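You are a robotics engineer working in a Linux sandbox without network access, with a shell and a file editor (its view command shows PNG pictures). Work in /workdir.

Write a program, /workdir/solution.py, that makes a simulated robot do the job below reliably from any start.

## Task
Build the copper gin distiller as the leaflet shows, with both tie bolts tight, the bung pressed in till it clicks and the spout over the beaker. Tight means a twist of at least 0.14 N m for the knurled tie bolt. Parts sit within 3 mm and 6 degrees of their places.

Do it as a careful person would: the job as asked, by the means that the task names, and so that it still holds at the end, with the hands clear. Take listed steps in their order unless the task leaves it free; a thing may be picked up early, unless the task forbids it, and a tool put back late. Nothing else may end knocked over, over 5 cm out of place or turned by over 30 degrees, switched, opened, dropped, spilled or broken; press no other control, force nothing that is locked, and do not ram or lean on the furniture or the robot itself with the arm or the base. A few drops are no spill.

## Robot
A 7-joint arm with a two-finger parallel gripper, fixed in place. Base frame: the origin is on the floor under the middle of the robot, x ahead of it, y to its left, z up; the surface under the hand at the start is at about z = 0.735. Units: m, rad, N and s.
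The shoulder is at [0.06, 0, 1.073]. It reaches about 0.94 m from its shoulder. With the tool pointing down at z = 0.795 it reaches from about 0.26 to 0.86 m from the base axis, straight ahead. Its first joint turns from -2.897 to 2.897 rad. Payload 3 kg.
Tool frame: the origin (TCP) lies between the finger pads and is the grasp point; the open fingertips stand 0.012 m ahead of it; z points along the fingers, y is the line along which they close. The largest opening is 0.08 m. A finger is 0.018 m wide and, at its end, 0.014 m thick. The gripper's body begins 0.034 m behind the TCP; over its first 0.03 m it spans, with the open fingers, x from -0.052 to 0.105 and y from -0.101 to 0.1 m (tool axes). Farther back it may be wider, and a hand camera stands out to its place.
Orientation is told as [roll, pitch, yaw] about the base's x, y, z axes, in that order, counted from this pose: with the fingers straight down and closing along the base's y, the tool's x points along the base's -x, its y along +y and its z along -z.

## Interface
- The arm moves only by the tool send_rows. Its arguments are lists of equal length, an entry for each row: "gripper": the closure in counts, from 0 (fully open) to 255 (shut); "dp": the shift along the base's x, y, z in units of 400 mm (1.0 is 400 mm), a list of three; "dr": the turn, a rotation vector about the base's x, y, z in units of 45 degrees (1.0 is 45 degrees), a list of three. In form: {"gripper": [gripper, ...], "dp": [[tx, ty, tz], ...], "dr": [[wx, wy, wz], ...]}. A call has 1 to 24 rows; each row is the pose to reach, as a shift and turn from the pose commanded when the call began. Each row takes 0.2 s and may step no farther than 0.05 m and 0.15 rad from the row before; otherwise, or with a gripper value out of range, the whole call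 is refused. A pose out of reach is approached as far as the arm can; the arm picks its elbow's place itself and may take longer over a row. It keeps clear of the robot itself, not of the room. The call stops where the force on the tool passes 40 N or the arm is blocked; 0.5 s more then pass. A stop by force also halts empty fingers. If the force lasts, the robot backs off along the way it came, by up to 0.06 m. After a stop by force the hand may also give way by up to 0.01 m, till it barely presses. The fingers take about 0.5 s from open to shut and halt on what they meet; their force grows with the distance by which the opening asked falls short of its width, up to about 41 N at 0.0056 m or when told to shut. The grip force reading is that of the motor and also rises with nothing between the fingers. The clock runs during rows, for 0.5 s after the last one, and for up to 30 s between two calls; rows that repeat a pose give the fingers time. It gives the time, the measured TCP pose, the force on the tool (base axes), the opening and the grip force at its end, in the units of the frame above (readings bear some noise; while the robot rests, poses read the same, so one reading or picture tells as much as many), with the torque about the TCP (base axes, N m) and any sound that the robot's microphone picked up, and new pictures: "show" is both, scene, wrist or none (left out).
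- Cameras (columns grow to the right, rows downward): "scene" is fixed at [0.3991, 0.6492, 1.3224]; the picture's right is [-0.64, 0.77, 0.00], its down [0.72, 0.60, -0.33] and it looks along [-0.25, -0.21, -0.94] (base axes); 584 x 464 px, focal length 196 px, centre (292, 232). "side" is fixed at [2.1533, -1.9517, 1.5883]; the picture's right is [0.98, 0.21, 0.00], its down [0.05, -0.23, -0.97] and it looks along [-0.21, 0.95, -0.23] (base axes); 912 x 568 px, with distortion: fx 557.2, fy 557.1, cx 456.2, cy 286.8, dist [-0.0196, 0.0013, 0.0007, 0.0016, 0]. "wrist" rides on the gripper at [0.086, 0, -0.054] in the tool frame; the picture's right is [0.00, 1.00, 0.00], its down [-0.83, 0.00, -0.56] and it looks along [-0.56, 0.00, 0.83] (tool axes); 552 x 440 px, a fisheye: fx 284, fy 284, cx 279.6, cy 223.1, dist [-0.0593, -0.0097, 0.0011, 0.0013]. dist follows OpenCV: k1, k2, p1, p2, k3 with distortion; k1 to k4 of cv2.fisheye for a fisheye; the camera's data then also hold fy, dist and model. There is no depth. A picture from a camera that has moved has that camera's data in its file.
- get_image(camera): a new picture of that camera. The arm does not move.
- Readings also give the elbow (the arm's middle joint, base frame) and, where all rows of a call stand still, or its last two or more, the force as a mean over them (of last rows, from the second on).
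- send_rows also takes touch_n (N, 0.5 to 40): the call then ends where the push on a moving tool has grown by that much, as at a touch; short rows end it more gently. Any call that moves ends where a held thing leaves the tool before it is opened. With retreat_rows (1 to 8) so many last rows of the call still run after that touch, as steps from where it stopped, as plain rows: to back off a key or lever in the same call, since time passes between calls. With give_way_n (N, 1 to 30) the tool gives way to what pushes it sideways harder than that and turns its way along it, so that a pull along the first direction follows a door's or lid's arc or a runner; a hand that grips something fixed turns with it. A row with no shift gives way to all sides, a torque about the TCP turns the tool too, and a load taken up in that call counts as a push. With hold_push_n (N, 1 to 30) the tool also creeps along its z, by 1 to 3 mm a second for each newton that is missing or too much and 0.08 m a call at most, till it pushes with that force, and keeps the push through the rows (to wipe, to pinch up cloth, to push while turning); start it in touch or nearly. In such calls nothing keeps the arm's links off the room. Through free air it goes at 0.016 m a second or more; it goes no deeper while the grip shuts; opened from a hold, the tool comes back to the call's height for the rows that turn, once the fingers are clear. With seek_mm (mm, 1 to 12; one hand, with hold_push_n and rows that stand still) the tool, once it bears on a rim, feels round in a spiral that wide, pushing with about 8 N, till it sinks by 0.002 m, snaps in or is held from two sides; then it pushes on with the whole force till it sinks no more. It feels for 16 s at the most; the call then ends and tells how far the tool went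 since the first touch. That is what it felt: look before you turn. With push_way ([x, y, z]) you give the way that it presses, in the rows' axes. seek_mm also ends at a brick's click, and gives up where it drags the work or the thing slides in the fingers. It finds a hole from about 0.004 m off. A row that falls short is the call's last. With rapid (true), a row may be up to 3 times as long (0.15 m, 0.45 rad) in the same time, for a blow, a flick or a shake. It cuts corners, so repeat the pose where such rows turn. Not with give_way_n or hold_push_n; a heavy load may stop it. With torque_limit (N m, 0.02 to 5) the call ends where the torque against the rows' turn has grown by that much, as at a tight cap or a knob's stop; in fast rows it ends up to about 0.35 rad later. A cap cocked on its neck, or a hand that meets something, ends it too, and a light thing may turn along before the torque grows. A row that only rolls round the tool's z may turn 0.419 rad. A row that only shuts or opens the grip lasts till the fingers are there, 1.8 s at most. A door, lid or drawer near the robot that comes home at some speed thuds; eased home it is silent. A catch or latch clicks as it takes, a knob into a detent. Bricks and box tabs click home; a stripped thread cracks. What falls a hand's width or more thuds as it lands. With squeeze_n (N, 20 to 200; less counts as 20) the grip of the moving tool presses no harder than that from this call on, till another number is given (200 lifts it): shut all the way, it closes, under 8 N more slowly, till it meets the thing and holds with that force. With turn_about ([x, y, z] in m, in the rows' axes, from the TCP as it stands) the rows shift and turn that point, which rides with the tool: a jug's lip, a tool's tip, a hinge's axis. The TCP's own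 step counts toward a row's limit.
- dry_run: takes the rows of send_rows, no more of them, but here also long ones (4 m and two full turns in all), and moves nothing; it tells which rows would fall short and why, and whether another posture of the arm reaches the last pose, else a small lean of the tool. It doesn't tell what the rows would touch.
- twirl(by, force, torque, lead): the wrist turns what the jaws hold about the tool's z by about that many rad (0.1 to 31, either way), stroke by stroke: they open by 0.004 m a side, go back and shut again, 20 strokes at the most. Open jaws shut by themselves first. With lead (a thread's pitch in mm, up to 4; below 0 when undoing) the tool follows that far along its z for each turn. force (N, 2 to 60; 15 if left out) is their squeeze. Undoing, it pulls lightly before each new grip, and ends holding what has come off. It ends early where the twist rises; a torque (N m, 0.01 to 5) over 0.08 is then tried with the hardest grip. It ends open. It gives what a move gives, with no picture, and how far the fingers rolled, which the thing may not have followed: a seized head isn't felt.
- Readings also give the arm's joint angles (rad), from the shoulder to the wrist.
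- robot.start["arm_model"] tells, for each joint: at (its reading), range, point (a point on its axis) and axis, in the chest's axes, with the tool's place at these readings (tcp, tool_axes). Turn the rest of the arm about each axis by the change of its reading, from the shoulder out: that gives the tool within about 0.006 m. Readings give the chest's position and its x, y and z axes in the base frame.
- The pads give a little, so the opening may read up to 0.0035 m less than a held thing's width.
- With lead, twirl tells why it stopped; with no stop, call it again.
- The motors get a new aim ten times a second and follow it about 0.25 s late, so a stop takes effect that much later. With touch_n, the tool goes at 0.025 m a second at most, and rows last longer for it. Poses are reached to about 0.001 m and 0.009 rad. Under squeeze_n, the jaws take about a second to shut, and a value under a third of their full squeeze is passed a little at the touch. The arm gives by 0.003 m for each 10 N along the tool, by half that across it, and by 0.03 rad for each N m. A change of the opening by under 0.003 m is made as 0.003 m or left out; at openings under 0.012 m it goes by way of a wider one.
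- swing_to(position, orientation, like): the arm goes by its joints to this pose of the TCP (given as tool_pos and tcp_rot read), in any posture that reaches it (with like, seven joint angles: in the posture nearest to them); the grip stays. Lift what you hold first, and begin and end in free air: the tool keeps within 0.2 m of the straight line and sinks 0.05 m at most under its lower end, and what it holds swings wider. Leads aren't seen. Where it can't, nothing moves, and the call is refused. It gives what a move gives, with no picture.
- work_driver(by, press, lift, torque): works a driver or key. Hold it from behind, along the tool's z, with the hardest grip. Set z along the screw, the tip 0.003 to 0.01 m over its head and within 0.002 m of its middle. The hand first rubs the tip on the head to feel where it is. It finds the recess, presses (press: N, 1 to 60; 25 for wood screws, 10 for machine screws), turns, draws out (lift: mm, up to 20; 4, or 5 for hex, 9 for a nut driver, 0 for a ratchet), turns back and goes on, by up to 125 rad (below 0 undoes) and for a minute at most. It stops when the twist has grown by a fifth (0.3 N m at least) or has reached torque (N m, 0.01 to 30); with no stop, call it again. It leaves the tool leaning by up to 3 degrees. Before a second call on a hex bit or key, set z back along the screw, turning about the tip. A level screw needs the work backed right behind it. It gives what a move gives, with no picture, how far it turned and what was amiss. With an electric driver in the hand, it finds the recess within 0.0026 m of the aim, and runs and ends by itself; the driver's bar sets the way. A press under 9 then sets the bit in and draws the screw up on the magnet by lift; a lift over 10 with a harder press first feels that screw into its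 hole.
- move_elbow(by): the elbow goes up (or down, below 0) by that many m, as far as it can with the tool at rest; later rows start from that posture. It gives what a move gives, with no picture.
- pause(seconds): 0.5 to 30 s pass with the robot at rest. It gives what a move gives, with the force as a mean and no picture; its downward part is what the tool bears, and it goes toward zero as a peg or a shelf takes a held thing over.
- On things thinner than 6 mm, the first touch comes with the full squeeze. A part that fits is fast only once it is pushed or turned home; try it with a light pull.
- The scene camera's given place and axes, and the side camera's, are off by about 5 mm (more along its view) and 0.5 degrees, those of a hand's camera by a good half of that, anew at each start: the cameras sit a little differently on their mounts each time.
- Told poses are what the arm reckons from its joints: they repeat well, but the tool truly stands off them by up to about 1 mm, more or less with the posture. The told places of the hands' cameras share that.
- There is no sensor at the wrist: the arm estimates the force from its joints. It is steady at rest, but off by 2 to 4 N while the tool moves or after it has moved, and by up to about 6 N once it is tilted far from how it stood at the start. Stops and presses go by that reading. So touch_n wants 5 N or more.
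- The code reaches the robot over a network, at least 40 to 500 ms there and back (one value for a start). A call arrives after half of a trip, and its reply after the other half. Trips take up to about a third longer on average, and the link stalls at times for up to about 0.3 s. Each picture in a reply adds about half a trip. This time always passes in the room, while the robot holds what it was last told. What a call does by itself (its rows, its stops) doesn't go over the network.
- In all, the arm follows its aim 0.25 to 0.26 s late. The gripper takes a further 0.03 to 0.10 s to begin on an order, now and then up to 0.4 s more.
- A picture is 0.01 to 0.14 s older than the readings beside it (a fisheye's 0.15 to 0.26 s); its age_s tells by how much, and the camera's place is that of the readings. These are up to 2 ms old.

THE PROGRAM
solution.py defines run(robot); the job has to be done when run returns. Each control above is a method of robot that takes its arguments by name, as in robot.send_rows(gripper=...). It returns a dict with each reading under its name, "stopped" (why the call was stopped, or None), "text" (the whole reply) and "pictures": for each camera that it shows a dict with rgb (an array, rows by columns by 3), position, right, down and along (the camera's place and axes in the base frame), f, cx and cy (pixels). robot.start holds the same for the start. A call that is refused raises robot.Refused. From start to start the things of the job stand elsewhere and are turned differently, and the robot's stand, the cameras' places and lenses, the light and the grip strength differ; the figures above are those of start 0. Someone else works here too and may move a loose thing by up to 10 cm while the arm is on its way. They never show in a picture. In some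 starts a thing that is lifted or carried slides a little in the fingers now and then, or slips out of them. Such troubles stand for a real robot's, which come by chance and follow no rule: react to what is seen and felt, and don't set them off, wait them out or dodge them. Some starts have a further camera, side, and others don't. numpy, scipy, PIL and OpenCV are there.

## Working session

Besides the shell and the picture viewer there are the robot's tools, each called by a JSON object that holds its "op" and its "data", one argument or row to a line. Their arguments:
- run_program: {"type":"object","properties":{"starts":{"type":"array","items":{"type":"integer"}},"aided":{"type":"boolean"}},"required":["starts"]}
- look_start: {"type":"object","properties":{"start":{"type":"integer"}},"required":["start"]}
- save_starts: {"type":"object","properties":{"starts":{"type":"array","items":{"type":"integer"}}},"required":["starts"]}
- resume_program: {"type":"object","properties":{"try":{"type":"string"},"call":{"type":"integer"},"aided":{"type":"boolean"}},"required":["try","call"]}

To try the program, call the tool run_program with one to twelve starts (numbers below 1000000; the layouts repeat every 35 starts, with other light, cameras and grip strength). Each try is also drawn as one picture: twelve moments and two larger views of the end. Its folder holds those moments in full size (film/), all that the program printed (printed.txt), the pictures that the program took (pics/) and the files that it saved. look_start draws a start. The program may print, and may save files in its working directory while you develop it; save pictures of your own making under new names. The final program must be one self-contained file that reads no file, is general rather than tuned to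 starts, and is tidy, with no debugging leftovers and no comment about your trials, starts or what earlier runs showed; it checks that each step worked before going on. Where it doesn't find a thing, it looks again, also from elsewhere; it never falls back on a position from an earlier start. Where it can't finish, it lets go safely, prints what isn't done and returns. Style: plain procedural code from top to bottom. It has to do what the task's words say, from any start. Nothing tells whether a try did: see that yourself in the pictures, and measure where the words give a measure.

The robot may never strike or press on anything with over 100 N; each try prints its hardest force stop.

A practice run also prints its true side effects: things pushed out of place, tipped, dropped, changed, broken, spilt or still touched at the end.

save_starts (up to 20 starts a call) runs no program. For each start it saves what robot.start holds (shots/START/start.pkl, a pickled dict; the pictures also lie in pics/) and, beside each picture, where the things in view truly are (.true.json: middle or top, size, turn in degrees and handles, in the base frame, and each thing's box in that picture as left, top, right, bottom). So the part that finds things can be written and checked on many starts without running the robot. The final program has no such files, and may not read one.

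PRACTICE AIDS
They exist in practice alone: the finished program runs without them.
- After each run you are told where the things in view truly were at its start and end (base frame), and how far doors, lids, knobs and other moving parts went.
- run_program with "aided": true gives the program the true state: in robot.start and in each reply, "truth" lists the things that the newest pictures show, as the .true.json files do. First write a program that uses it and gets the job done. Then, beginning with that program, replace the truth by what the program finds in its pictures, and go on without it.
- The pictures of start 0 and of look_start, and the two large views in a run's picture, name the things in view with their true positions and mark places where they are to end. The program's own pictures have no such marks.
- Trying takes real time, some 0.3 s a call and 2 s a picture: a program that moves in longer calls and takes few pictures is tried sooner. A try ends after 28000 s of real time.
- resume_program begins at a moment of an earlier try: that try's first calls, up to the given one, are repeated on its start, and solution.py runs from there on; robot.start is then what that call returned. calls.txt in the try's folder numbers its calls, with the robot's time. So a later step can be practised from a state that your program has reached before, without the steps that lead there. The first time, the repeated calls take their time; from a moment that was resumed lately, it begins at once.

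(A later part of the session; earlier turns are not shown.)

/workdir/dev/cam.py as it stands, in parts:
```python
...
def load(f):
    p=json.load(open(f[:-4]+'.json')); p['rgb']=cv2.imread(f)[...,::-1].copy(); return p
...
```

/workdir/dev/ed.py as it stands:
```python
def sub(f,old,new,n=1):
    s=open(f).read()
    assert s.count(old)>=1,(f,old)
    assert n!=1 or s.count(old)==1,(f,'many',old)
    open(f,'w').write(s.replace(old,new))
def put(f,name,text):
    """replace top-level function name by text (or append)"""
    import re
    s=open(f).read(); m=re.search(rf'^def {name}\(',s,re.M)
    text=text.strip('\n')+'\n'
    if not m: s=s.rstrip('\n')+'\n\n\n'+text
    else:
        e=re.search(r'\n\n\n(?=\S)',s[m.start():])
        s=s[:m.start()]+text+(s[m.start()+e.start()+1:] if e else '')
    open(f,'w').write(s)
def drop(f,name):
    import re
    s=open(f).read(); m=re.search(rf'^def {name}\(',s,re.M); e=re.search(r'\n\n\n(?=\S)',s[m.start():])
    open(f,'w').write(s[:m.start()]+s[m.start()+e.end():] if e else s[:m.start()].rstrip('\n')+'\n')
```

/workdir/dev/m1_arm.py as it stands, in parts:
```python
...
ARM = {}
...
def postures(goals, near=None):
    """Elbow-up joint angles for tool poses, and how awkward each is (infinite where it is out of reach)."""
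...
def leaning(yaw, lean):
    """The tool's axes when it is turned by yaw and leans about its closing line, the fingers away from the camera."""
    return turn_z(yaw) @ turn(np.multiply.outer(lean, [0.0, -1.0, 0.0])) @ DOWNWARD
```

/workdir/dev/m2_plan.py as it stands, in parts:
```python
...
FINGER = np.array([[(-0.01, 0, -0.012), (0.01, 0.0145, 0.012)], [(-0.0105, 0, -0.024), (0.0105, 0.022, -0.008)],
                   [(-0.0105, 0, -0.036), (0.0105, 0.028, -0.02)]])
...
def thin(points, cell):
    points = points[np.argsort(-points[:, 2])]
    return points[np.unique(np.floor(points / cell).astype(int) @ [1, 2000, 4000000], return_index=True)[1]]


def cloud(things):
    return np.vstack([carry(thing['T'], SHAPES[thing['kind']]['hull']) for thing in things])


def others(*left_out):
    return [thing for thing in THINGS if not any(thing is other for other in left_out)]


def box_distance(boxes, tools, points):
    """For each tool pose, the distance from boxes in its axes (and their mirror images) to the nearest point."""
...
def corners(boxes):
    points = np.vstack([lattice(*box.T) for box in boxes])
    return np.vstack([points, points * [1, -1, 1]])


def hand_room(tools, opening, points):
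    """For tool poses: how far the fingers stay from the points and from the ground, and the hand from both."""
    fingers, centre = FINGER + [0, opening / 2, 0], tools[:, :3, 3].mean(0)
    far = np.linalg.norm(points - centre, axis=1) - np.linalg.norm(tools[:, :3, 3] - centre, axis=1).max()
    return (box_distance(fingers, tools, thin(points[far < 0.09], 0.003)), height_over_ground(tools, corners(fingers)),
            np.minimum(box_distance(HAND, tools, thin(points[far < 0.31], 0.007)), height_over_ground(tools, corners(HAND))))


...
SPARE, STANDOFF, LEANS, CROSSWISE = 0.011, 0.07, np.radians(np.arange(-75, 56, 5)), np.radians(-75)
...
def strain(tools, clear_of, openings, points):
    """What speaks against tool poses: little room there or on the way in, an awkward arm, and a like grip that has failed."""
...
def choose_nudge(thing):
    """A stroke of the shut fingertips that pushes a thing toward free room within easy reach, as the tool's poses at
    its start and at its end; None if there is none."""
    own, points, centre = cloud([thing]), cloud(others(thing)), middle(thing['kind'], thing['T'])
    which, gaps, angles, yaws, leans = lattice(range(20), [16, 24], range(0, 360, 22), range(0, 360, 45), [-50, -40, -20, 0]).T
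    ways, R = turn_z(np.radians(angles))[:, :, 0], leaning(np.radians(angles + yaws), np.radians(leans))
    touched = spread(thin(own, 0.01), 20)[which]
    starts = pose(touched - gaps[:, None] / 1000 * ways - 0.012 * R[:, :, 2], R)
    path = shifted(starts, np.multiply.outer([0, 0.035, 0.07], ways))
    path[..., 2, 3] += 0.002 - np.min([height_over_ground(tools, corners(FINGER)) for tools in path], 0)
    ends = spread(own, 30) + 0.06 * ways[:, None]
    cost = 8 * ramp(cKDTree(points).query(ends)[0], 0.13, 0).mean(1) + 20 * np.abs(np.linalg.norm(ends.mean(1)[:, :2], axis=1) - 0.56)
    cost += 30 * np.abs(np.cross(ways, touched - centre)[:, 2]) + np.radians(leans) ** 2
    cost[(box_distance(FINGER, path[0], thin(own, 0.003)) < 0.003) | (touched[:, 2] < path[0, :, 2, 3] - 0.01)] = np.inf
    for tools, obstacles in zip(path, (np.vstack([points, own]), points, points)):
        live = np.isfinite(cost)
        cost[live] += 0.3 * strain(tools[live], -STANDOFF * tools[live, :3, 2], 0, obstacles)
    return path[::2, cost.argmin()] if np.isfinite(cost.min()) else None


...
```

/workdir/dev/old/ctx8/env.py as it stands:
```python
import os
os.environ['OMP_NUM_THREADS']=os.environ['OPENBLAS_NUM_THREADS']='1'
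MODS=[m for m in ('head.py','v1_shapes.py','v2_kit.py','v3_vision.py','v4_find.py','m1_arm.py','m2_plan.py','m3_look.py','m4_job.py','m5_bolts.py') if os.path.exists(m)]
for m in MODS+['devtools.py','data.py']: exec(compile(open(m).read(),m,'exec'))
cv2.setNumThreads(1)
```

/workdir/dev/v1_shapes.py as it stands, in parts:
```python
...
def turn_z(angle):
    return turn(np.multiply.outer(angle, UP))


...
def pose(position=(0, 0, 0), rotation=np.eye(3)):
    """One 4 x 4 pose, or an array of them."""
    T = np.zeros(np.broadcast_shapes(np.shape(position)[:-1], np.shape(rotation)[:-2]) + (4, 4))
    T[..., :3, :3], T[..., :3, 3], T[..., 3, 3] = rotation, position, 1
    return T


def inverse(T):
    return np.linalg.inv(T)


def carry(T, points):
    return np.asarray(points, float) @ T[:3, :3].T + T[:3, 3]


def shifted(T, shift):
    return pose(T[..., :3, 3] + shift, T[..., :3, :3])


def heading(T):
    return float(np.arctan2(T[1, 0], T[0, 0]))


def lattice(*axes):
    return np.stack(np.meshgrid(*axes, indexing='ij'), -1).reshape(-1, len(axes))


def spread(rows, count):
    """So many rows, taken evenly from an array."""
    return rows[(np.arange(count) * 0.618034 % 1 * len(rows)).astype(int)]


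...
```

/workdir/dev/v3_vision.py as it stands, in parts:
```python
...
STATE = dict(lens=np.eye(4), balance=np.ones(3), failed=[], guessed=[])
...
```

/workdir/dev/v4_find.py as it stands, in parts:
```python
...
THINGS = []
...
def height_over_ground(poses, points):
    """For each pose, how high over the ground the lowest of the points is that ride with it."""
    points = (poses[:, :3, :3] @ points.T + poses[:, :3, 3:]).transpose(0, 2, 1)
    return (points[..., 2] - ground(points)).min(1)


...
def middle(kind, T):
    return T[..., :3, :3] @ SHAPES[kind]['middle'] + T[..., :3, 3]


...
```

```bash
cd /workdir/dev; cat m3_look.py; cat tmp.py; cat s65.py; ls /workdir/runs | tail -20
```

```text
# ---------------------------------------------------------------- looking round

# The parts: how many there are, the least score of a match, the score that leaves no doubt, and the least score in the seat.
KIT = dict(condenser=(1, 0.24, 0.3, 0.3), pipe=(1, 0.3, 0.42, 0.35), bolt=(2, 0.18, 0.24, 0.27), head=(1, 0.28, 0.42, 0.35),
           chamber=(1, 0.36, 0.46, 0.43), plate=(3, 0.3, 0.42, 0.43), glass=(3, 0.22, 0.42, 0.43), bung=(1, 0.3, 0.45, 0.48),
           cap=(3, 0.22, 0.4, 0.35), thermometer=(1, 0.33, 0.45, 0.43), basket=(1, 0.38, 0.48, 0.3), beaker=(1, 0.35, 0.42, 0.3))


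def add(kind, T, **notes):
    THINGS.append(dict(kind=kind, T=T, **notes))
    return THINGS[-1]


def built():
    return [thing for thing in THINGS if thing['kind'] == 'base' or thing.get('placed')]


def look_from(robot, goals, dislike=0):
    """A picture from the handiest of some tool poses, as a list of one view or none."""
    q, cost = postures(goals)
    cost = cost + dislike + 0.1 * np.abs(q - STATE['q']).max(1)
    roomy = (k for k in np.argsort(cost) if np.isfinite(cost[k]) and room_at(q[k:k + 1])[0] > 0.027)
    for _, k in zip(range(3), roomy):
        if travel(robot, goals[k]):
            return [snap(robot)]
    return []


def look_at(robot, point, distance, yaw, lean):
    """A picture with the point near its middle, taken about so far off and with the tool about so turned."""
    ways = lattice([0, 0.03, 0.06, 0.1, 0.15], np.arange(-3, 3.1, 0.5), [0, -0.2, 0.2, -0.4, 0.4])
    R = np.array([leaning(yaw + a, lean + b) for _, a, b in ways])
    eyes = point - (distance + ways[:, :1]) * (R @ MOUNT[:3, :3] @ unit([0, -0.15, 1]))
    return look_from(robot, pose(eyes - R @ MOUNT[:3, 3], R), ways ** 2 @ [150, 2, 6])


def bearing_of(point):
    return np.arctan2(point[1], point[0] - ARM['points'][0, 0])


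def sweep(robot, flip=0):
    """Pictures along the whole mat, by turns from its front and from its back."""
    views, ways = [], lattice([0, 0.04, 0.08], np.arange(-0.6, 0.61, 0.2), np.arange(-0.8, 0.1, 0.1))
    R = np.array([leaning(heading(STATE['mat']) + np.pi / 2 + a, lean) for _, a, lean in ways])
    for k in range(8):
        y, lean = ((-0.19, -0.2), (-0.03, -0.45))[(k + flip) % 2]
        eyes = carry(STATE['mat'], [0.48 - 0.12 * k, y, 0.33]) + ways[:, :1] * UP
        views += look_from(robot, pose(eyes - R @ MOUNT[:3, 3], R), (ways - [0, 0, lean]) ** 2 @ [150, 1, 6])
    return views


def survey(robot):
    """Find the base, calibrate the hand camera on it, and find the scenery and the parts. Gives the base, or None."""
    move(robot, pose([*STATE['tool'][:2, 3], 1.13], STATE['tool'][:3, :3]))
    views = []
    for radius in (0.42, 0.52):
        for a in np.array([0.95, 0, -0.95]) * np.copysign(1, STATE['q'][0]):
            goal = pose(ARM['points'][0] * [1, 1, 0] + [radius * np.cos(a), radius * np.sin(a), 1.13], leaning(a, -0.15))
            swing(robot, goal, postures(goal[None])[0][0])
            views.append(snap(robot))
        score, STATE['mat'] = find_base(views, TABLE + MAT_HEIGHT)
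        if score > 0.15:
            break
    else:
        return None
    base, leaflet = add('base', STATE['mat']), add('leaflet', find_scenery('leaflet', views, np.arange(-0.5, 0.51, 0.08))[1])
    counter = add('counter', base['T'] @ pose(COUNTER))
    centre, close = carry(base['T'], [0.03, 0, 0.08]), []
    for yaw, lean in ((3.0, -0.25), (1.5, 0), (0, -0.5), (0, 0.15), (-1.5, -0.3)):
        close += look_at(robot, centre, 0.22, bearing_of(centre) + yaw, lean)
    STATE['mat'] = base['T'] = calibrate(base['T'], close)
    for yaw in (-0.6, 0.6):
        close += look_at(robot, carry(base['T'], [0.43, 0.05, 0.1]), 0.25, heading(base['T']) + np.pi / 2 + yaw, -0.1)
    close += sweep(robot)
    STATE['mat'] = base['T'] = fit('base', STATE['mat'], views + close, (0.01, 0.01, 0.01, 0, 0, 0.05), (3, 3) + (2,) * 8, lens=True)
    balance_white(views + close)
    leaflet['T'] = fit('leaflet', leaflet['T'], views + close, (0.01, 0.01, 0, 0, 0, 0.1), (8, 6, 4, 3, 2))
    counter['T'] = add('holders', STATE['mat'])['T'] @ pose(COUNTER)
    for kind in ('bin', 'box'):
        score, T = find_scenery(kind, views + close, [0])
        if score > 0.26:
            add(kind, T)
    take_stock(close)
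    for thing in list(filter(doubtful, THINGS)):
        THINGS[:] = others(thing)
        look_for(robot, thing['kind'], [thing['T']])
    for kind in missing():
        look_for(robot, kind, [])
    return base


def missing():
    return [kind for kind in KIT for _ in range(KIT[kind][0] - sum(thing['kind'] == kind for thing in THINGS))]


def stand_up(kind, T, views):
    """A part in a holder has its foot there; one on level ground is exactly upright, unless the views clearly show it tilted."""
    centre, pivot = middle(kind, T), holder_of(kind, T)
    if pivot is not None:
        R = turn_between(T[:3, 2], carry(T, 2 * SHAPES[kind]['middle'] * UP) - pivot) @ T[:3, :3]
        T = pose(pivot - (pivot[2] - STATE['mat'][2, 3]) * R[:, 2], R)
        return fit(kind, T, views, freedom_of(kind, T, 0.002, 0.05), (3, 2, 2), screens_for(None))
    R = turn_between(T[:3, 2], UP) @ T[:3, :3]
    upright = pose(centre - R @ SHAPES[kind]['middle'], R)
    foot = ground(carry(upright, SHAPES[kind]['hull'][SHAPES[kind]['hull'][:, 2] < 0.002]))
    if kind in HOLDERS or T[2, 2] < 0.95 or np.ptp(foot) > 0 or abs(upright[2, 3] - foot[0]) > 0.003:
        return T
    poses = shifted(upright, lattice(*[np.arange(-0.004, 0.0041, 0.001)] * 2, [foot[0] - upright[2, 3]]))
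    upright = poses[rate(kind, poses, views, 0.0007, 120).argmax()]
    upright = fit(kind, upright, views, (0.003, 0.003, 0.0007, 0, 0, 0.05 * (kind not in ROUND)), (3, 2, 2))
    return upright if judge(kind, upright, views, 0) > 0.85 * judge(kind, T, views, 0) else T


def screens_for(thing):
    return [(other['kind'], other['T']) for other in others(thing) if other['kind'] in ('base', 'holders') or other.get('placed')]


def overlap(kind, T):
    """The share of a part that would have to be within the ground or other things at this pose."""
    points, size = carry(T, SHAPES[kind]['hull']), len(SHAPES[kind]['hull'])
    shared = np.mean(points[:, 2] < ground(points) - 0.003)
    for other in THINGS:
        between = inverse(other['T']) @ T
        shared += inside(SHAPES[other['kind']], carry(between, SHAPES[kind]['hull'])).mean()
        shared += inside(SHAPES[kind], carry(inverse(between), SHAPES[other['kind']]['hull'])).sum() / size
        shared += other['kind'] == kind and np.linalg.norm(middle(kind, T) - middle(kind, other['T'])) < 0.018
    return min(shared, 1)


def merit(kind, score, T):
    """A match's score, less for overlap, for a tilt at which the part doesn't rest by itself, and for the plain bottom
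    of a cup, which any view of its top would match too."""
    askew = min(abs(np.degrees(angle_between(T[:3, 2], UP)) - tilt) for tilt, _ in [(0, 0), *LIES[kind]])
    plain = T[2, 2] < -0.9 and kind in ('beaker', 'chamber', 'basket')
    return score * (1 - overlap(kind, T)) ** 2 * (1 - 0.12 * ramp(askew, 12, 25)) * (1 - 0.2 * plain)


def upended(kind, T):
    return T @ pose(2 * SHAPES[kind]['middle'] * UP, turn([0, np.pi, 0]))


def take_stock(views):
    """Add to the known things the missing parts that the views show."""
    def accept(score, T):
        if kind in missing() and merit(kind, score, T) > KIT[kind][1]:
            near = nearest(views, middle(kind, T))
            add(kind, stand_up(kind, T, near), views=near, score=score)
    for kind in dict.fromkeys(missing()):
        for view in views:
            cover(view, [thing for thing in THINGS if thing['kind'] != 'holders'])
        for T in in_holders(kind):
            accept(*close_in(kind, T, views, screens_for(None)))
        if kind in missing():
            spins = np.radians(np.arange(0, 360, 45) if kind in ('head', 'condenser') else [0])
            spots = table_spots(kind)
            rough = search(kind, views, spots[spots[:, 2] < STATE['mat'][2, 3] + 0.02], turn_z(spins), KIT[kind][0] + 3)
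            for score, T in sorted([close_in(kind, T, views) for T in rough], key=lambda entry: -merit(kind, *entry)):
                accept(score, T)
    for view in views:
        cover(view, [])


def doubtful(thing):
    """Whether a part may have fallen over: it seems tilted, or is a cap that matches better upside down."""
    kind, T = thing['kind'], thing['T']
    return T[2, 2] < 0.98 or kind == 'cap' and close_in(kind, upended(kind, T), thing['views'])[0] > close_in(kind, T, thing['views'])[0]


def confirm(thing, view):
    """Whether a loose part is still where it was; if so, the view sharpens its pose."""
    kind = thing['kind']
    thing['score'], T = refit(kind, thing['T'], [view], freedom_of(kind, thing['T'], 0.0015, 0.07), screens_for(thing))
    if thing['score'] < (0.2 if kind == 'bolt' else 0.3) or np.linalg.norm(middle(kind, T) - middle(kind, thing['T'])) > 0.006:
        return False
    thing['views'] = [view] + [old for old in thing['views'] if judge(kind, T, [old], 0) > 0.08][:3]
    T = fit(kind, T, thing['views'], freedom_of(kind, T), (3, 2, 2, 2), screens_for(thing))
    thing['T'] = stand_up(kind, T, thing['views'])
    return True


def matches(kind, views, spots, guesses, count, sectors):
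    """Scores and poses for a missing part, best first: near the guessed poses, and so many on the spots for each way
    to lie and each sector of headings."""
    for view in views:
        cover(view, [thing for thing in others(*built()) if thing['kind'] != 'holders'])
        explain(view, screens_for(None))
    rough = list(guesses)
    for lie in [(0, 0), *LIES[kind]]:
        for rotations in filter(len, np.array_split(headings(kind, *lie), sectors)):
            rough += [T for T in search(kind, views, spots, rotations, 10) if overlap(kind, T) < 0.33][:count]
    for view in views:
        cover(view, [])
    found = [close_in(kind, T, views, screens_for(None)) for T in rough]
    return sorted([(merit(kind, score, T), T) for score, T in found], key=lambda entry: -entry[0])


def look_round(robot, kind, T):
    """Close pictures, from three sides, of where a part seems to be."""
    centre, views = middle(kind, T), []
    add(kind, T)
    for yaw in (0, 1.7, -1.7):
        views += look_at(robot, centre, 0.14 + 0.7 * size_of(kind), bearing_of(centre) + yaw, -0.1)
    THINGS.pop()
    return views


def inspect(robot, kind, T):
    """Look closely where a missing part seems to be. Gives the best match there, as a thing."""
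    views, guesses = look_round(robot, kind, T), [T] if kind == 'glass' else [T, upended(kind, T)]
    found = matches(kind, views, spots_round(kind, middle(kind, T), 0.008 + 0.5 * size_of(kind)), guesses, 2, 4)
    report('inspect', kind, *[x for score, T in found[:4] for x in (score, dict(T=T))])
    score, T = found[0]
    return dict(kind=kind, T=stand_up(kind, T, views), views=views if score > KIT[kind][1] else [], score=score)


def pick_out(robot, kind, views, spots, guesses, seen):
    """Inspect the likeliest places of a missing part, at the guessed poses or on the spots, that are not yet among
    the things seen; add to those, till one is beyond doubt. Tells whether one is."""
    found = [(score, T) for score, T in matches(kind, views, spots, guesses, 6, 1) if score > 0.45 * KIT[kind][1]]
    report('found', kind, *[x for score, T in found[:4] for x in (score, dict(T=T))])
    limit = len(seen) + 4
    for _, T in found:
        if len(seen) < limit and all(np.linalg.norm(middle(kind, T) - thing['sought']) > 0.025 for thing in seen):
            seen.append(dict(inspect(robot, kind, T), sought=middle(kind, T)))
            if seen[-1]['score'] > KIT[kind][2]:
                return True
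    return False


def look_for(robot, kind, guesses):
    """Find a missing part, round the first of the guessed poses, then all over the table from one side and the other,
    and add it to the known things. None if it isn't seen. Meanwhile the arm keeps clear of the guessed poses."""
    views, seen, STATE['guessed'] = [], [], [dict(kind=kind, T=T) for T in guesses]
    if guesses:
        centre = np.r_[middle(kind, guesses[0])[:2], STATE['mat'][2, 3]]
        for yaw, lean in ((0, -0.4), (1.7, -0.1), (-1.7, -0.1)):
            views += look_at(robot, centre, 0.33, bearing_of(centre) + yaw, lean)
    if not (guesses and pick_out(robot, kind, views, spots_round(kind, centre, 0.2), guesses + in_holders(kind), seen)):
        for flip in (1, 0):
            if pick_out(robot, kind, views * flip + sweep(robot, flip), table_spots(kind), in_holders(kind), seen):
                break
    best, STATE['guessed'] = max(seen, key=lambda thing: thing['score'], default=None), []
    return add(**best) if best and best['score'] > KIT[kind][1] else None
exec(open('env.py').read())
def report(*a): pass
a,b,c=pickle.load(open('s65.pkl','rb')); THINGS[:]=a; STATE.update(b); ARM.update(c); I=inverse(STATE['mat'])
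t=THINGS[-1]; t0=time.time(); s=choose_nudge(t); print(time.time()-t0, None if s is None else ((I@s)[:,:3,3].round(3),(I@s)[0,:3,2].round(2)))
tip=t['T'][:3,3].copy(); T0=t['T']
for ang in (10,20,30,45,60):
    t['T']=pose(tip,turn_z(np.radians(ang))@T0[:3,:3]); st=dict(next_seat(t,'base head',(0,46,77),152,8.5),kind='bolt')
    print(ang,round(choose_grip(t,rest_of(st))[0],1),round(choose_pinch(t)[0],1),choose_nudge(t) is not None)
exec(open('env.py').read())
def report(*a): pass
r=Run('027_start29'); x=[x for x in r.rec if x['tag']=='state'][16]; r.load(x); STATE['failed']=[]
fs=sorted(glob.glob('../runs/028_start65/pics/*_wrist.png'),key=lambda f:int(f.split('/')[-1].split('_')[0]))
close=[loadview(f) for f in fs[4:9]]; STATE['lens']=np.eye(4)
B=calibrate(pose([0.341,0.469,0.744],turn_z(np.radians(-45))),close); C=B@inverse(STATE['mat'])
for t in THINGS: t['T']=C@t['T']
STATE['mat']=B; views=[loadview(f) for f in fs[1:19]]; balance_white(views)
THINGS[:]=[t for t in THINGS if t['kind'] not in ('box','bolt')]
s,T=find_scenery('box',views,[0]); add('box',T); print('box',s,(inverse(B)@T)[:3,3])
vs=[loadview(f,0.035) for f in fs[170:173]]
s,T=matches('bolt',vs,spots_round('bolt',carry(B,[.35,.2,0]),0.06),[],2,1)[0]; print(s,carry(inverse(B)@T,[[0,0,0],[0,0,.168]])); add('bolt',T,views=[])
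pickle.dump((THINGS,STATE,ARM),open('s65.pkl','wb'))
mont([draw(v,[(t['kind'],t['T']) for t in THINGS[-2:]],size=330) for v in vs],3,'m1.png')
for f in sorted(glob.glob('../runs/02[347]*/rec.pkl')):
    x=pickle.load(open(f,'rb'))['rec']; x=[x for x in x if x['tag']=='state'][0]
    print([((inverse(x['state']['mat'])@t['T'])[:2,3]*1000).round().astype(int).tolist() for t in x['things'] if t['kind'] in ('box','leaflet')],end=' ')
024_start13
024_start19
024_start20
024_start22
024_start23
024_start8
025_start22
026_start22
027_start24
027_start25
027_start26
027_start27
027_start28
027_start29
028_start43
028_start65
028_start66
028_start67
028_start68
028_start69
```

```bash
cd /workdir/dev; cat env.py; cat > tmp.py <<'EOF'
exec(open('env.py').read())
def report(*a): pass
a,b,c=pickle.load(open('s65.pkl','rb')); THINGS[:]=a; STATE.update(b); ARM.update(c); I=inverse(STATE['mat'])
thing=THINGS[-1]
print([(t['kind'],((I@t['T'])[:3,3]*1000).round()) for t in THINGS if not t.get('placed')])
print('bolt ends base', carry(thing['T'],[[0,0,0],[0,0,.168]]), 'mat', carry(I@thing['T'],[[0,0,0],[0,0,.168]]))
own, points, centre = cloud([thing]), cloud(others(thing)), middle(thing['kind'], thing['T'])
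which, gaps, angles, yaws, leans = lattice(range(20), [16, 24], range(0, 360, 22), range(0, 360, 45), [-50, -40, -20, 0]).T
ways, R = turn_z(np.radians(angles))[:, :, 0], leaning(np.radians(angles + yaws), np.radians(leans))
touched = spread(thin(own, 0.01), 20)[which]
print(carry(I,spread(thin(own, 0.01), 20)).round(3))
starts = pose(touched - gaps[:, None] / 1000 * ways - 0.012 * R[:, :, 2], R)
path = shifted(starts, np.multiply.outer([0, 0.035, 0.07], ways))
path[..., 2, 3] += 0.002 - np.min([height_over_ground(tools, corners(FINGER)) for tools in path], 0)
a=box_distance(FINGER, path[0], thin(own, 0.003)) >= 0.003; b=touched[:, 2] >= path[0, :, 2, 3] - 0.01
print(len(a),a.sum(),b.sum(),(a&b).sum())
live=a&b
for k,(tools, obstacles) in enumerate(zip(path, (np.vstack([points, own]), points, points))):
    t=tools[live]
    f,ti,h=hand_room(t,0,obstacles); q,aw=postures(t)
    print(k,len(t),'fingers',(f>.0005).sum(),'tips',(ti>.0005).sum(),'hand',(h>.004).sum(),'reach',np.isfinite(aw).sum(),'all',((f>.0005)&(ti>.0005)&(h>.004)&np.isfinite(aw)).sum())
    s=strain(t, -STANDOFF * t[:, :3, 2], 0, obstacles); print('  strain',np.isfinite(s).sum())
    idx=np.flatnonzero(live); live[idx[~np.isfinite(s)]]=False
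    if live.any(): print(np.unique(((angles[live]-np.degrees(heading(STATE['mat'])))%360).round(),return_counts=True), np.unique(which[live],return_counts=True))
    else: break
EOF
python tmp.py
```

```text
import os,sys
os.environ['OMP_NUM_THREADS']=os.environ['OPENBLAS_NUM_THREADS']='1'
MODS=[m for m in ('head.py','v1_shapes.py','v2_kit.py','v3_vision.py','v4_find.py','m1_arm.py','m2_plan.py','m3_look.py','m4_job.py','m5_bolts.py') if os.path.exists(m)]
for m in MODS+['devtools.py','data.py']: exec(compile(open(m).read(),m,'exec'))
cv2.setNumThreads(1)
[('base', array([-0., -0.,  1.])), ('leaflet', array([-223.,  155.,  -10.])), ('counter', array([692., 232.,  -9.])), ('holders', array([0., 0., 0.])), ('condenser', array([ 430., -222.,    0.])), ('pipe', array([ 305., -125.,   -0.])), ('box', array([482., 202.,  -9.])), ('bolt', array([362., 122.,  -9.]))]
bolt ends base [[0.68271244 0.29751644 0.73499444]
 [0.81251076 0.40346465 0.74729776]] mat [[ 0.36220457  0.12160093 -0.00896454]
 [ 0.3784824   0.28835722  0.00333879]]
[[ 0.362  0.121 -0.006]
 [ 0.376  0.235  0.   ]
 [ 0.366  0.191 -0.004]
 [ 0.369  0.289  0.005]
 [ 0.367  0.179 -0.002]
 [ 0.366  0.149 -0.004]
 [ 0.377  0.265  0.004]
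 [ 0.37   0.274 -0.004]
 [ 0.37   0.277  0.011]
 [ 0.373  0.22   0.001]
 [ 0.364  0.171 -0.006]
 [ 0.366  0.273  0.005]
 [ 0.379  0.289 -0.004]
 [ 0.365  0.132 -0.006]
 [ 0.373  0.241  0.003]
 [ 0.368  0.206 -0.005]
 [ 0.377  0.272  0.013]
 [ 0.369  0.191 -0.001]
 [ 0.363  0.156 -0.005]
 [ 0.388  0.278  0.006]]
21760 5073 12774 1834
0 1834 fingers 1197 tips 1834 hand 156 reach 781 all 57
  strain 50
(array([ 15.,  37.,  45.,  67., 309., 331., 353.]), array([14,  9,  9,  2,  3,  7,  6])) (array([ 1,  6,  8,  9, 11, 14, 16, 17]), array([ 5,  2,  2, 11,  4,  8,  1, 17]))
1 50 fingers 46 tips 50 hand 14 reach 44 all 13
  strain 12
(array([ 15.,  37.,  45., 309., 331., 353.]), array([2, 2, 4, 2, 1, 1])) (array([ 1,  9, 11, 17]), array([1, 2, 1, 8]))
2 12 fingers 0 tips 12 hand 0 reach 8 all 0
  strain 0
```

```bash
cd /workdir/dev; cat v1_shapes.py v2_kit.py | head -220; grep -n "def table_spots" -A14 v4_find.py; grep -n "def ground" -A14 v*.py | head -40
```

```text
# ---------------------------------------------------------------- geometry

UP = np.array([0.0, 0.0, 1.0])
DOWNWARD = np.diag([-1.0, 1.0, -1.0])


def unit(v):
    v = np.asarray(v, float)
    return v / (np.linalg.norm(v, axis=-1, keepdims=True) + 1e-12)


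def ramp(x, low, high):
    return np.clip((x - low) / (high - low), 0, 1)


def wrap(angle):
    return (angle + np.pi) % (2 * np.pi) - np.pi


def turn(rotvec):
    return Rotation.from_rotvec(rotvec).as_matrix()


def turn_z(angle):
    return turn(np.multiply.outer(angle, UP))


def turn_between(a, b):
    axis = np.cross(unit(a), unit(b))
    if np.linalg.norm(axis) < 1e-9:
        axis = 1e-9 * np.cross(a, [1.0, 0.3, 0.2])
    return turn(unit(axis) * angle_between(a, b))


def angle_between(a, b):
    return np.arccos(np.clip((unit(a) * unit(b)).sum(-1), -1, 1))


def pose(position=(0, 0, 0), rotation=np.eye(3)):
    """One 4 x 4 pose, or an array of them."""
    T = np.zeros(np.broadcast_shapes(np.shape(position)[:-1], np.shape(rotation)[:-2]) + (4, 4))
    T[..., :3, :3], T[..., :3, 3], T[..., 3, 3] = rotation, position, 1
    return T


def inverse(T):
    return np.linalg.inv(T)


def carry(T, points):
    return np.asarray(points, float) @ T[:3, :3].T + T[:3, 3]


def shifted(T, shift):
    return pose(T[..., :3, 3] + shift, T[..., :3, :3])


def heading(T):
    return float(np.arctan2(T[1, 0], T[0, 0]))


def lattice(*axes):
    return np.stack(np.meshgrid(*axes, indexing='ij'), -1).reshape(-1, len(axes))


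def spread(rows, count):
    """So many rows, taken evenly from an array."""
    return rows[(np.arange(count) * 0.618034 % 1 * len(rows)).astype(int)]


# ---------------------------------------------------------------- the kit (sizes in mm)

COPPER, BRASS, RED, WHITE, PALE, DULL, ANY = range(7)


def make_shape(bodies=(), rods=(), sheets=()):
    """A shape, in metres, from turned bodies (x, y, profile of (radius, height, colour)), rods (from, to, radius,
    colour) and sheets (corner, two sides, colour): its sharp rims, its round flanks, its skin and what it fills."""
    rims, flanks, lines, skin, solids, starts = [], [], [], [], [], []
    for x, y, profile in bodies:
        starts.append(len(skin))
        rz = np.array([p[:2] for p in profile], float)
        low = rz[:, 1].min()
        grid = np.zeros((int((rz[:, 1].max() - low) * 4) + 4, int(rz[:, 0].max() * 4) + 4), np.uint8)
        cv2.fillPoly(grid, [np.round((rz - [0, low]) * 4).astype(np.int32) + [0, 1]], 1)
        solids.append((x, y, low, cv2.erode(grid, np.ones((5, 5), np.uint8)) > 0))
        for i, (r, z, colour) in enumerate(profile):
            dr, dz = rz[(i + 1) % len(rz)] - rz[i]
            before, after = unit(rz[i] - rz[i - 1]), unit([dr, dz])
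            bend = np.arctan2(before[0] * after[1] - before[1] * after[0], before @ after)
            if r > 0 and (abs(bend) > 0.42 or colour != profile[i - 1][2]):
                for a in np.linspace(0, 2 * np.pi, int(24 + 1.8 * r), endpoint=False):
                    rims.append((x + r * np.cos(a), y + r * np.sin(a), z, -np.sin(a), np.cos(a), 0, 1 if bend > 0 else 0.4))
            count = max(1, round(np.hypot(dr, dz) / 3))
            for s in (np.arange(count) + 0.5) / count:
                radius = r + s * dr
                if dz > 0:
                    flanks.append((x, y, radius, z + s * dz, dr / dz))
                for a in np.linspace(0, 2 * np.pi, int(1.5 * radius), endpoint=False) + 2.4 * s * count:
                    skin.append((x + radius * np.cos(a), y + radius * np.sin(a), z + s * dz,
                                 after[1] * np.cos(a), after[1] * np.sin(a), -after[0], colour))
    for a, b, radius, colour in rods:
        starts.append(len(skin))
        a, b = np.array(a, float), np.array(b, float)
        count = max(1, round(np.linalg.norm(b - a) / (3 if radius else 5)))
        side = unit(np.cross(b - a, [0.5, 0.6, 0.7]))
        for s in (np.arange(count) + 0.5) / count:
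            normals = turn(np.outer(np.arange(6) * np.pi / 3 + 2.4 * s * count, unit(b - a))) @ side
            lines.append((*(a + s * (b - a)), *unit(b - a), radius))
            skin += [(*(a + s * (b - a) + radius * n), *n, colour) for n in normals[:6 if radius else 1]]
    for corner, u, v, colour in sheets:
        starts.append(len(skin))
        shares = lattice(*[np.linspace(0, 1, int(np.linalg.norm(side) / 12) + 2) for side in (u, v)])
        skin += [(*p, *unit(np.cross(u, v)), colour) for p in corner + shares @ [u, v]]
    metric = [0.001] * 3 + [1] * 4
    rims, skin = np.reshape(rims, (-1, 7)) * metric, np.array(skin) * metric
    hull = np.vstack([skin[:, :3], rims[:, :3]])
    return dict(rims=rims, skin=skin, hull=hull, middle=(hull.min(0) + hull.max(0)) / 2,
                pieces=[spread(piece, 150) for piece in np.split(skin[:, :3], starts[1:])],
                flanks=np.reshape(flanks, (-1, 5)) * [0.001, 0.001, 0.001, 0.001, 1],
                lines=np.reshape(lines, (-1, 7)) * [0.001, 0.001, 0.001, 1, 1, 1, 0.001], solids=solids, bodies=bodies)


def turned(colour, *points, at=(0, 0)):
    return *at, [(*p, colour)[:3] for p in points]


def tube(at, outer, bore, low, high, colour=BRASS):
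    return turned(colour, (bore, low), (outer, low), (outer, high), (bore, high), at=at)


def bent(points, radius, colour):
    return [(a, b, radius, colour) for a, b in zip(points, points[1:])]


def frame(x0, x1, y0, y1, z):
    return bent([(x0, y0, z), (x1, y0, z), (x1, y1, z), (x0, y1, z), (x0, y0, z)], 0, ANY)


def crate(width, depth, height, colour):
    """A box with a rim of the given size, and its walls a little outside that."""
    x, y = width / 2 + 6, depth / 2 + 6
    walls = [((-x, -y, 0), (2 * x, 0, 0)), ((x, -y, 0), (0, 2 * y, 0)), ((-x, y, 0), (0, -2 * y, 0))]
    sheets = [(*wall, (0, 0, height), colour) for wall in walls] + [((-x, -y, height), (2 * x, 0, 0), (0, 2 * y, 0), ANY)]
    return make_shape(rods=frame(-width / 2, width / 2, -depth / 2, depth / 2, height), sheets=sheets)
NUTS, WELL, PORT, POST, RING = [(0, -46), (0, 46)], (-39.8, -26.9), (-39.8, 26.9), (125, 0), (125, -52)
SPOUT = (bent([(0, -19, 41.5), (0, -47, 35.8), (0, -53, 27), (0, -53.5, 4)], 3.3, COPPER)
         + [((0, 19, z), (0, 34, z), 2.8, BRASS) for z in (67, 125.5)])
KNOB = [(11.25, 152, BRASS), (11.2, 166, BRASS), (9.4, 168, BRASS), (0, 168)]
SHAPES = dict(
    base=make_shape(
        [turned(COPPER, (0, 12), (60.5, 12), (65.4, 20.5), (65, 66.3), (58.1, 76.8), (24, 77.5, DULL), (0, 77.5)),
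         tube((0, 0), 29, 24.4, 77.5, 88), tube(WELL, 7, 4, 77.5, 102), tube(PORT, 11.5, 7.3, 77.5, 91.5),
         tube(RING, 25.2, 22.4, 12, 18), *[tube(nut, 8, 3.9, 77.5, 89.5) for nut in NUTS],
         turned(BRASS, (0, 12), (19.8, 12), (19.8, 13.6), (8.5, 20), (8.5, 80), (16.2, 86), (17, 110.5), (12.6, 110.2),
                (12.6, 89.2), (0, 89.2), at=POST)], frame(-75, 175, -80, 80, 12)),
    plate=make_shape([turned(COPPER, (0, 0), (22.5, 0), (22.5, 3.8), (28.8, 3.8), (29, 9), (23.6, 9.3), (21.3, 12.9), (6, 13),
                             (6.1, 22.2), (4.7, 23.7), (0, 23.7))]),
    cap=make_shape([turned(BRASS, (6.5, 0), (11, 0), (11, 11.6), (9.5, 14.1), (0, 15.5), (0, 11), (6.5, 11))]),
    glass=make_shape([turned(WHITE, (24.2, 0), (27.6, 0), (27.8, 2), (27.4, 2, ANY), (27.3, 26.2), (28.1, 26.4), (28, 28.2),
                             (23.7, 28.2, ANY))]),
    chamber=make_shape([turned(COPPER, (0, 0), (22.5, 0), (22.5, 4), (29, 4), (29, 40.1), (24.7, 40.1), (24.5, 8), (0, 8))]),
    basket=make_shape([turned(DULL, (0, 0), (22, 0), (22.2, 26), (20.2, 26), (20, 20), (0, 20))]),
    head=make_shape([turned(COPPER, (0, 0), (22.5, 0), (22.5, 4), (29, 4), (29, 10), (23.5, 10), (22.5, 17), (18, 25),
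                            (10.5, 31, BRASS), (10.5, 44, BRASS), (7.3, 44, BRASS), (7, 31), (0, 31)),
                     *[tube(nut, 10.5, 4.2, 4, 10, COPPER) for nut in NUTS]]),
    condenser=make_shape(
        [turned(COPPER, (0, 0, BRASS), (11.6, 0, BRASS), (11.6, 22), (19, 28), (19, 135, BRASS), (19, 140), (19, 151.2),
                (10.5, 159.5, BRASS), (10.5, 174, BRASS), (7.4, 174, BRASS), (7, 159.5), (0, 159.5))], SPOUT),
    spout=make_shape(rods=SPOUT),
    thermometer=make_shape([turned(ANY, (0, 0), (2.45, 0), (2.45, 25), (15, 26.2), (15, 36.2), (13.6, 37.2, PALE), (0, 37.2))]),
    beaker=make_shape([turned(DULL, (0, 0), (21, 0), (21, 55), (19.4, 55), (19.4, 3), (0, 3))]),
    bung=make_shape([turned(RED, (0, 0), (5, 0), (6.4, 3), (6.4, 11.7), (11.9, 11.7), (11.9, 23.7), (10.45, 25.7), (0, 25.7))]),
    bolt=make_shape([turned(ANY, (0, 0), (2.6, 0), (2.8, 152, BRASS), *KNOB)]),
    knob=make_shape([turned(BRASS, (0, 152), *KNOB)]),
    sheath=make_shape([tube((0, 0), 11, 4, 0, 50, ANY)]),
    pipe=make_shape(rods=bent([(-62.5, 0, 0), (-62.5, 0, 34), (-60.2, 0, 42.7), (-53.8, 0, 49.2), (-45, 0, 51.5), (45, 0, 51.5),
                               (53.8, 0, 49.2), (60.2, 0, 42.7), (62.5, 0, 34), (62.5, 0, 0)], 5.9, COPPER)),
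    holders=make_shape([tube((-60, -165), 15, 7, 0, 13.5, ANY), tube((320, -200), 10.5, 4, 0, 25, ANY),
                        tube((435, -40), 20, 12.5, 0, 21, ANY), *[tube((x, -125), 14, 7, 0, 14, ANY) for x in (242.5, 367.5)],
                        *[tube((x, 50), 11, 4, 0, 50, ANY) for x in (400, 460)],
                        *[turned(ANY, (0, 0), (16, 0), (16, 7), (0, 7), at=(-145, y)) for y in (35, -55, -145)]]),
    leaflet=make_shape(rods=bent([(-205, 0, 0), (205, 0, 0), (205, 148, 256), (-205, 148, 256), (-205, 0, 0)], 0, ANY),
                       sheets=[((-205, 0, 0), (410, 0, 0), (0, 148, 256), WHITE)]),
    bin=crate(228, 300, 100, DULL),
    box=crate(157, 149, 76, ANY),
    counter=crate(200, 240, 208, ANY))
TABLE, TABLE_FRONT, MAT, MAT_HEIGHT = 0.735, -0.285, (-0.388, 0.488, -0.245, 0.082), 0.009
BOARD, BOARD_HEIGHT, BOILER_RADIUS, BOILER_HEIGHT = (-0.075, 0.175, -0.08, 0.08), 0.012, 0.058, 0.0775
COUNTER = (0.692, 0.232, -MAT_HEIGHT)
PADS, PAD_RADIUS, PAD_HEIGHT = [(-0.145, 0.035), (-0.145, -0.055), (-0.145, -0.145)], 0.016, 0.007
HOLDERS = dict(bolt=[(0.4, 0.05, 0.025), (0.46, 0.05, 0.025)], pipe=[(0.305, -0.125, 0.007)])
ROUND = ('plate', 'cap', 'glass', 'chamber', 'basket', 'thermometer', 'beaker', 'bung', 'bolt', 'sheath')

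# How a part can lie once it has fallen over: its tilt and its turn about its own axis (degrees).
LIES = dict(plate=[(150, 0), (90, 0)], cap=[(90, 0), (180, 0)], glass=[(90, 0)], chamber=[(90, 0), (180, 0)],
            basket=[(90, 0), (180, 0)], beaker=[(90, 0), (180, 0)], bung=[(60, 0), (90, 0), (180, 0)],
            thermometer=[(66, 0), (90, 0), (180, 0)], bolt=[(88, 0), (180, 0)], pipe=[(90, 0)],
            head=[(119, 73), (119, 110), (144, 0), (180, 0)],
            condenser=[(90, 76), (90, 284), (104, 28), (104, 332), (90, 120), (90, 240)])
24:def table_spots(kind):
25-    step = 0.003 if size_of(kind) < 0.025 else 0.005
26-    spots = carry(STATE['mat'], lattice(np.arange(-0.52, 0.57, step), np.arange(TABLE_FRONT, 0.25, step), [0]))
27-    return np.c_[spots[:, :2], ground(spots)]
28-
29-
30-def spots_round(kind, centre, radius):
31-    spots = table_spots(kind)
32-    far = np.linalg.norm((spots - centre)[:, :2], axis=1)
33-    return spots[far < far.min() + radius]
34-
35-
36-def resting(kind, spots, rotations):
37-    """Poses of a part in the rotations, with its middle over the spots and its lowest point as high as they are."""
38-    shape = SHAPES[kind]
v4_find.py:7:def ground(points):
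v4_find.py-8-    """The height of the table, the mat, its pads, the still's board or its boiler under points."""
v4_find.py-9-    x, y, _ = np.moveaxis(carry(inverse(STATE['mat']), points), -1, 0)
v4_find.py-10-    level = np.full(x.shape, -MAT_HEIGHT)
v4_find.py-11-    for (x0, x1, y0, y1), height in ((MAT, 0), (BOARD, BOARD_HEIGHT)):
v4_find.py-12-        level[(x > x0) & (x < x1) & (y > y0) & (y < y1)] = height
v4_find.py-13-    for px, py, radius, height in [(*pad, PAD_RADIUS, PAD_HEIGHT) for pad in PADS] + [(0, 0, BOILER_RADIUS, BOILER_HEIGHT)]:
v4_find.py-14-        level[np.hypot(x - px, y - py) < radius] = height
v4_find.py-15-    return STATE['mat'][2, 3] + level
v4_find.py-16-
v4_find.py-17-
v4_find.py-18-def height_over_ground(poses, points):
v4_find.py-19-    """For each pose, how high over the ground the lowest of the points is that ride with it."""
v4_find.py-20-    points = (poses[:, :3, :3] @ points.T + poses[:, :3, 3:]).transpose(0, 2, 1)
v4_find.py-21-    return (points[..., 2] - ground(points)).min(1)
```

```bash
cd /workdir/dev; python - <<'EOF'
from ed import *
sub('m2_plan.py',"""    cost[(box_distance(FINGER, path[0], thin(own, 0.003)) < 0.003) | (touched[:, 2] < path[0, :, 2, 3] - 0.01)] = np.inf
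""","""    tips = path[0, :, 2, 3] + (R[:, 2] @ corners(FINGER).T).min(1)
    cost[(box_distance(FINGER, path[0], thin(own, 0.003)) < 0.003) | (touched[:, 2] < tips)] = np.inf
""")
EOF
cat > tmp.py <<'EOF'
exec(open('env.py').read())
def report(*a): pass
a,b,c=pickle.load(open('s65.pkl','rb')); THINGS[:]=a; STATE.update(b); ARM.update(c); I=inverse(STATE['mat'])
t=THINGS[-1]; t0=time.time(); s=choose_nudge(t); print(time.time()-t0, None if s is None else ((I@s)[:,:3,3].round(3),(I@s)[0,:3,:3].round(2)))
EOF
python tmp.py; cat t_fall.py; cat x4.py
```

```text
3.375938892364502 (array([[0.374, 0.132, 0.009],
       [0.326, 0.183, 0.009]]), array([[ 0.77, -0.03,  0.64],
       [-0.02, -1.  , -0.02],
       [ 0.64,  0.  , -0.77]]))
exec(open('t_grip.py').read().split("if __name__")[0])
rng=np.random.default_rng(int(sys.argv[1])); N=int(sys.argv[2]); kinds=sys.argv[3].split(',') if len(sys.argv)>3 else None
def upto(s,n):
    scene(s)
    for k,(kind,on,at,depth,*proud) in enumerate(STEPS):
        sup=[[t for t in built() if t['kind']==m][-1] for m in on.split()]
        step=dict(kind=kind,on=sup,at=np.array(at)/1000,spin=0,depth=depth/1000,proud=sum(proud)/1000); seat=seat_of(step)
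        ts=[t for t in THINGS if t['kind']==kind and not t.get('placed')]
        t=ts[0] if ts else add(kind,seat)
        if k==n: return t,step,shifted(seat,sum(proud)/1000*UP)
        THINGS[:]=others(t)+[t]; t.update(placed=True,T=seat)
def fallen(t,near):
    kind=t['kind']; THINGS[:]=others(t); pts=cKDTree(cloud(THINGS))
    for _ in range(500):
        lies=[(0,0)]*(kind not in UNSTEADY)+LIES[kind]; lie=lies[rng.integers(len(lies))]
        R=turn_z(rng.uniform(0,6.28))@turn([np.radians(lie[0]),0,0])@turn_z(np.radians(lie[1]))
        a=rng.uniform(0,1) if near else 0
        p=(1-a)*t['T'][:3,3]+a*STATE['mat'][:3,3]+rng.normal(size=3)*0.05
        T=resting(kind,p[None],R)[0]; h=carry(T,SHAPES[kind]['hull']); g=ground(h)
        if np.ptp(g)>0.013 or g.max()>STATE['mat'][2,3]+0.02 or carry(inverse(STATE['mat']),h)[:,1].min()<-0.285: continue
        T[2,3]-=(h[:,2]-g).min()
        if pts.query(carry(T,SHAPES[kind]['hull']))[0].min()>0.002 and overlap(kind,T)<0.02: break
    t['T']=T; THINGS.append(t); return lie
if __name__=='__main__':
  res={}
  for _ in range(N):
    s=int(rng.integers(35)); n=rng.choice([i for i,x in enumerate(STEPS) if not kinds or x[0] in kinds]); t,step,seat=upto(s,n); lie=fallen(t,True)
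    t0=time.time(); c,G,w=choose_grip(t,seat); tag='direct' if c<9 else 'tight'
    if not np.isfinite(c):
        c,G,w=choose_pinch(t); tag='pinch' if np.isfinite(c) else 'NONE'
    if tag=='pinch':
        f,il=releases(t['kind'],inverse(G)[None]); k=il[0].argmin(); tag='(%d/%d)'%(np.degrees(angle_between(inverse(G)[:3,2],leaning(0,LEANS[k])[2])),f[0,k]*1e3)
    res.setdefault((t['kind'],lie[0]),[]).append(tag if tag[0]=='(' else tag[0])
    if tag=='NONE': print(s,t['kind'],lie,np.round(carry(inverse(STATE['mat']),middle(t['kind'],t['T']))*1000),'r %.2f'%np.linalg.norm(t['T'][:2,3]),'%.0fs'%(time.time()-t0),len(nips(t)),[(o['kind'],round(d*1000)) for o in others(t) for d in [cKDTree(cloud([o])).query(cloud([t]))[0].min()] if d<0.03],flush=True)
  print('; '.join(f"{k[0]} {k[1]} {''.join(sorted(v))}" for k,v in sorted(res.items())))
_PLAN={5:['nut','bolt','bolt','bolt'],1:['bolt']*4,9:['beaker']*5,2:['condenser']*4,3:['plate','plate','cap','cap','cap','glass','glass'],
       11:['-plate','-glass','chamber','chamber','basket','basket','head','head']}
_put=put; _DROP=[False]
def put(robot,thing,step):
    if _DROP[0]:
        _DROP[0]=False; g=np.random.default_rng(_N[0]); big=thing['kind'] in ('bolt','condenser','pipe')
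        for k in range(60):
            p=carry(STATE['mat'],[g.uniform(-.25,.35),g.uniform(-.13,-.02),0.04+0.95*size_of(thing['kind'])+0.04*g.random()])
            R=turn(g.choice([-1,1])*(0.35 if big else 0.8)*STATE['mat'][:3,:3]@unit([g.normal()*(0.3 if big else 1),g.normal(),0]))@STATE['tool'][:3,:3]; T=pose(p+big*0.05*UP,R); q,c=postures(T[None])
            if c[0]<1 and room_at(q,thing)[0]>0.03 and travel(robot,T,thing): break
        _say('TEST DROP',thing['kind']); set_jaws(robot,thing['width']+0.012,4)
        return False
    return _put(robot,thing,step)
def _nut(robot):
    bolt=[t for t in THINGS if t['kind']=='bolt'][0]; step=dict(next_seat(None,'base',(0,-46,77),12.5,8.5),kind='bolt')
    cost,grip,bolt['width']=choose_grip(bolt,seat_of(step)); take(robot,bolt,grip,True); choose_spin(bolt,step); travel(robot,tool_at(bolt,step,0.04),bolt); aim(robot,bolt,step,0.016)
    for tilt,off in ((0,0),(1,0),(2,0),(3,0),(5,0),(0,1.5),(0,-1.5),(0,3),(0,-3),(0,6),(0,9),(0,0)):
        def at(h): return seat_of(step)@pose([off/1000,0,0.0085],turn([np.radians(tilt),0,0]))@pose([0,0,h-0.0085])@inverse(bolt['hold'])
        aim(robot,bolt,step,0.018); move(robot,at(0.016),0.004,2); r=move(robot,at(0.002),0.0015,touch_n=6)
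        _say('NUT',tilt,off,_mm((STATE['tool']@bolt['hold']-seat_of(step))[2,3]),bool(r['stopped'])); snap(robot); move(robot,at(0.018),0.004,1)
    move(robot,shifted(STATE['tool'],0.03*UP)); _DROP[0]=True; put(robot,bolt,step); T=STATE['tool']@bolt['hold']; THINGS[:]=others(bolt); look_for(robot,'bolt',[T])
def _bolt(robot):
    for k in range(4):
        bolts=[t for t in THINGS if t['kind']=='bolt']
        if not bolts: return
        bolt=min(bolts,key=lambda t:t['T'][2,2]); up=bolt['T'][2,2]>0.8
        if up and k: return
        _DROP[0]=up; step=dict(next_seat(bolt,'base',(0,-46,77),12.5,8.5),kind='bolt')
        cost,grip,bolt['width']=choose_grip(bolt,seat_of(step)); direct=np.isfinite(cost)
        if not direct: cost,grip,bolt['width']=choose_pinch(bolt)
        if not np.isfinite(cost): return
        fit_part(robot,bolt,step,grip,direct); THINGS[:]=others(bolt); look_for(robot,'bolt',[bolt['T']])
def _run(robot):
    learn_arm(robot.start); note(robot.start); STATE['grip']=0; survey(robot)
    for name in _PLAN[_S[0]]:
        if name=='nut': _nut(robot); continue
        if name=='bolt': _bolt(robot); _ck((0,'bolt'),True,0,0); continue
        step=[s for s in STEPS if s[0]==name.strip('-')][0]; _DROP[0]=name[0]!='-'
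        if built()[-1]['kind']==name:
            t=built()[-1]; t.update(placed=False,sunk=step[3]/1000,views=[])
        if not do_step(robot,*step) and name not in ('cap','basket'): break
```

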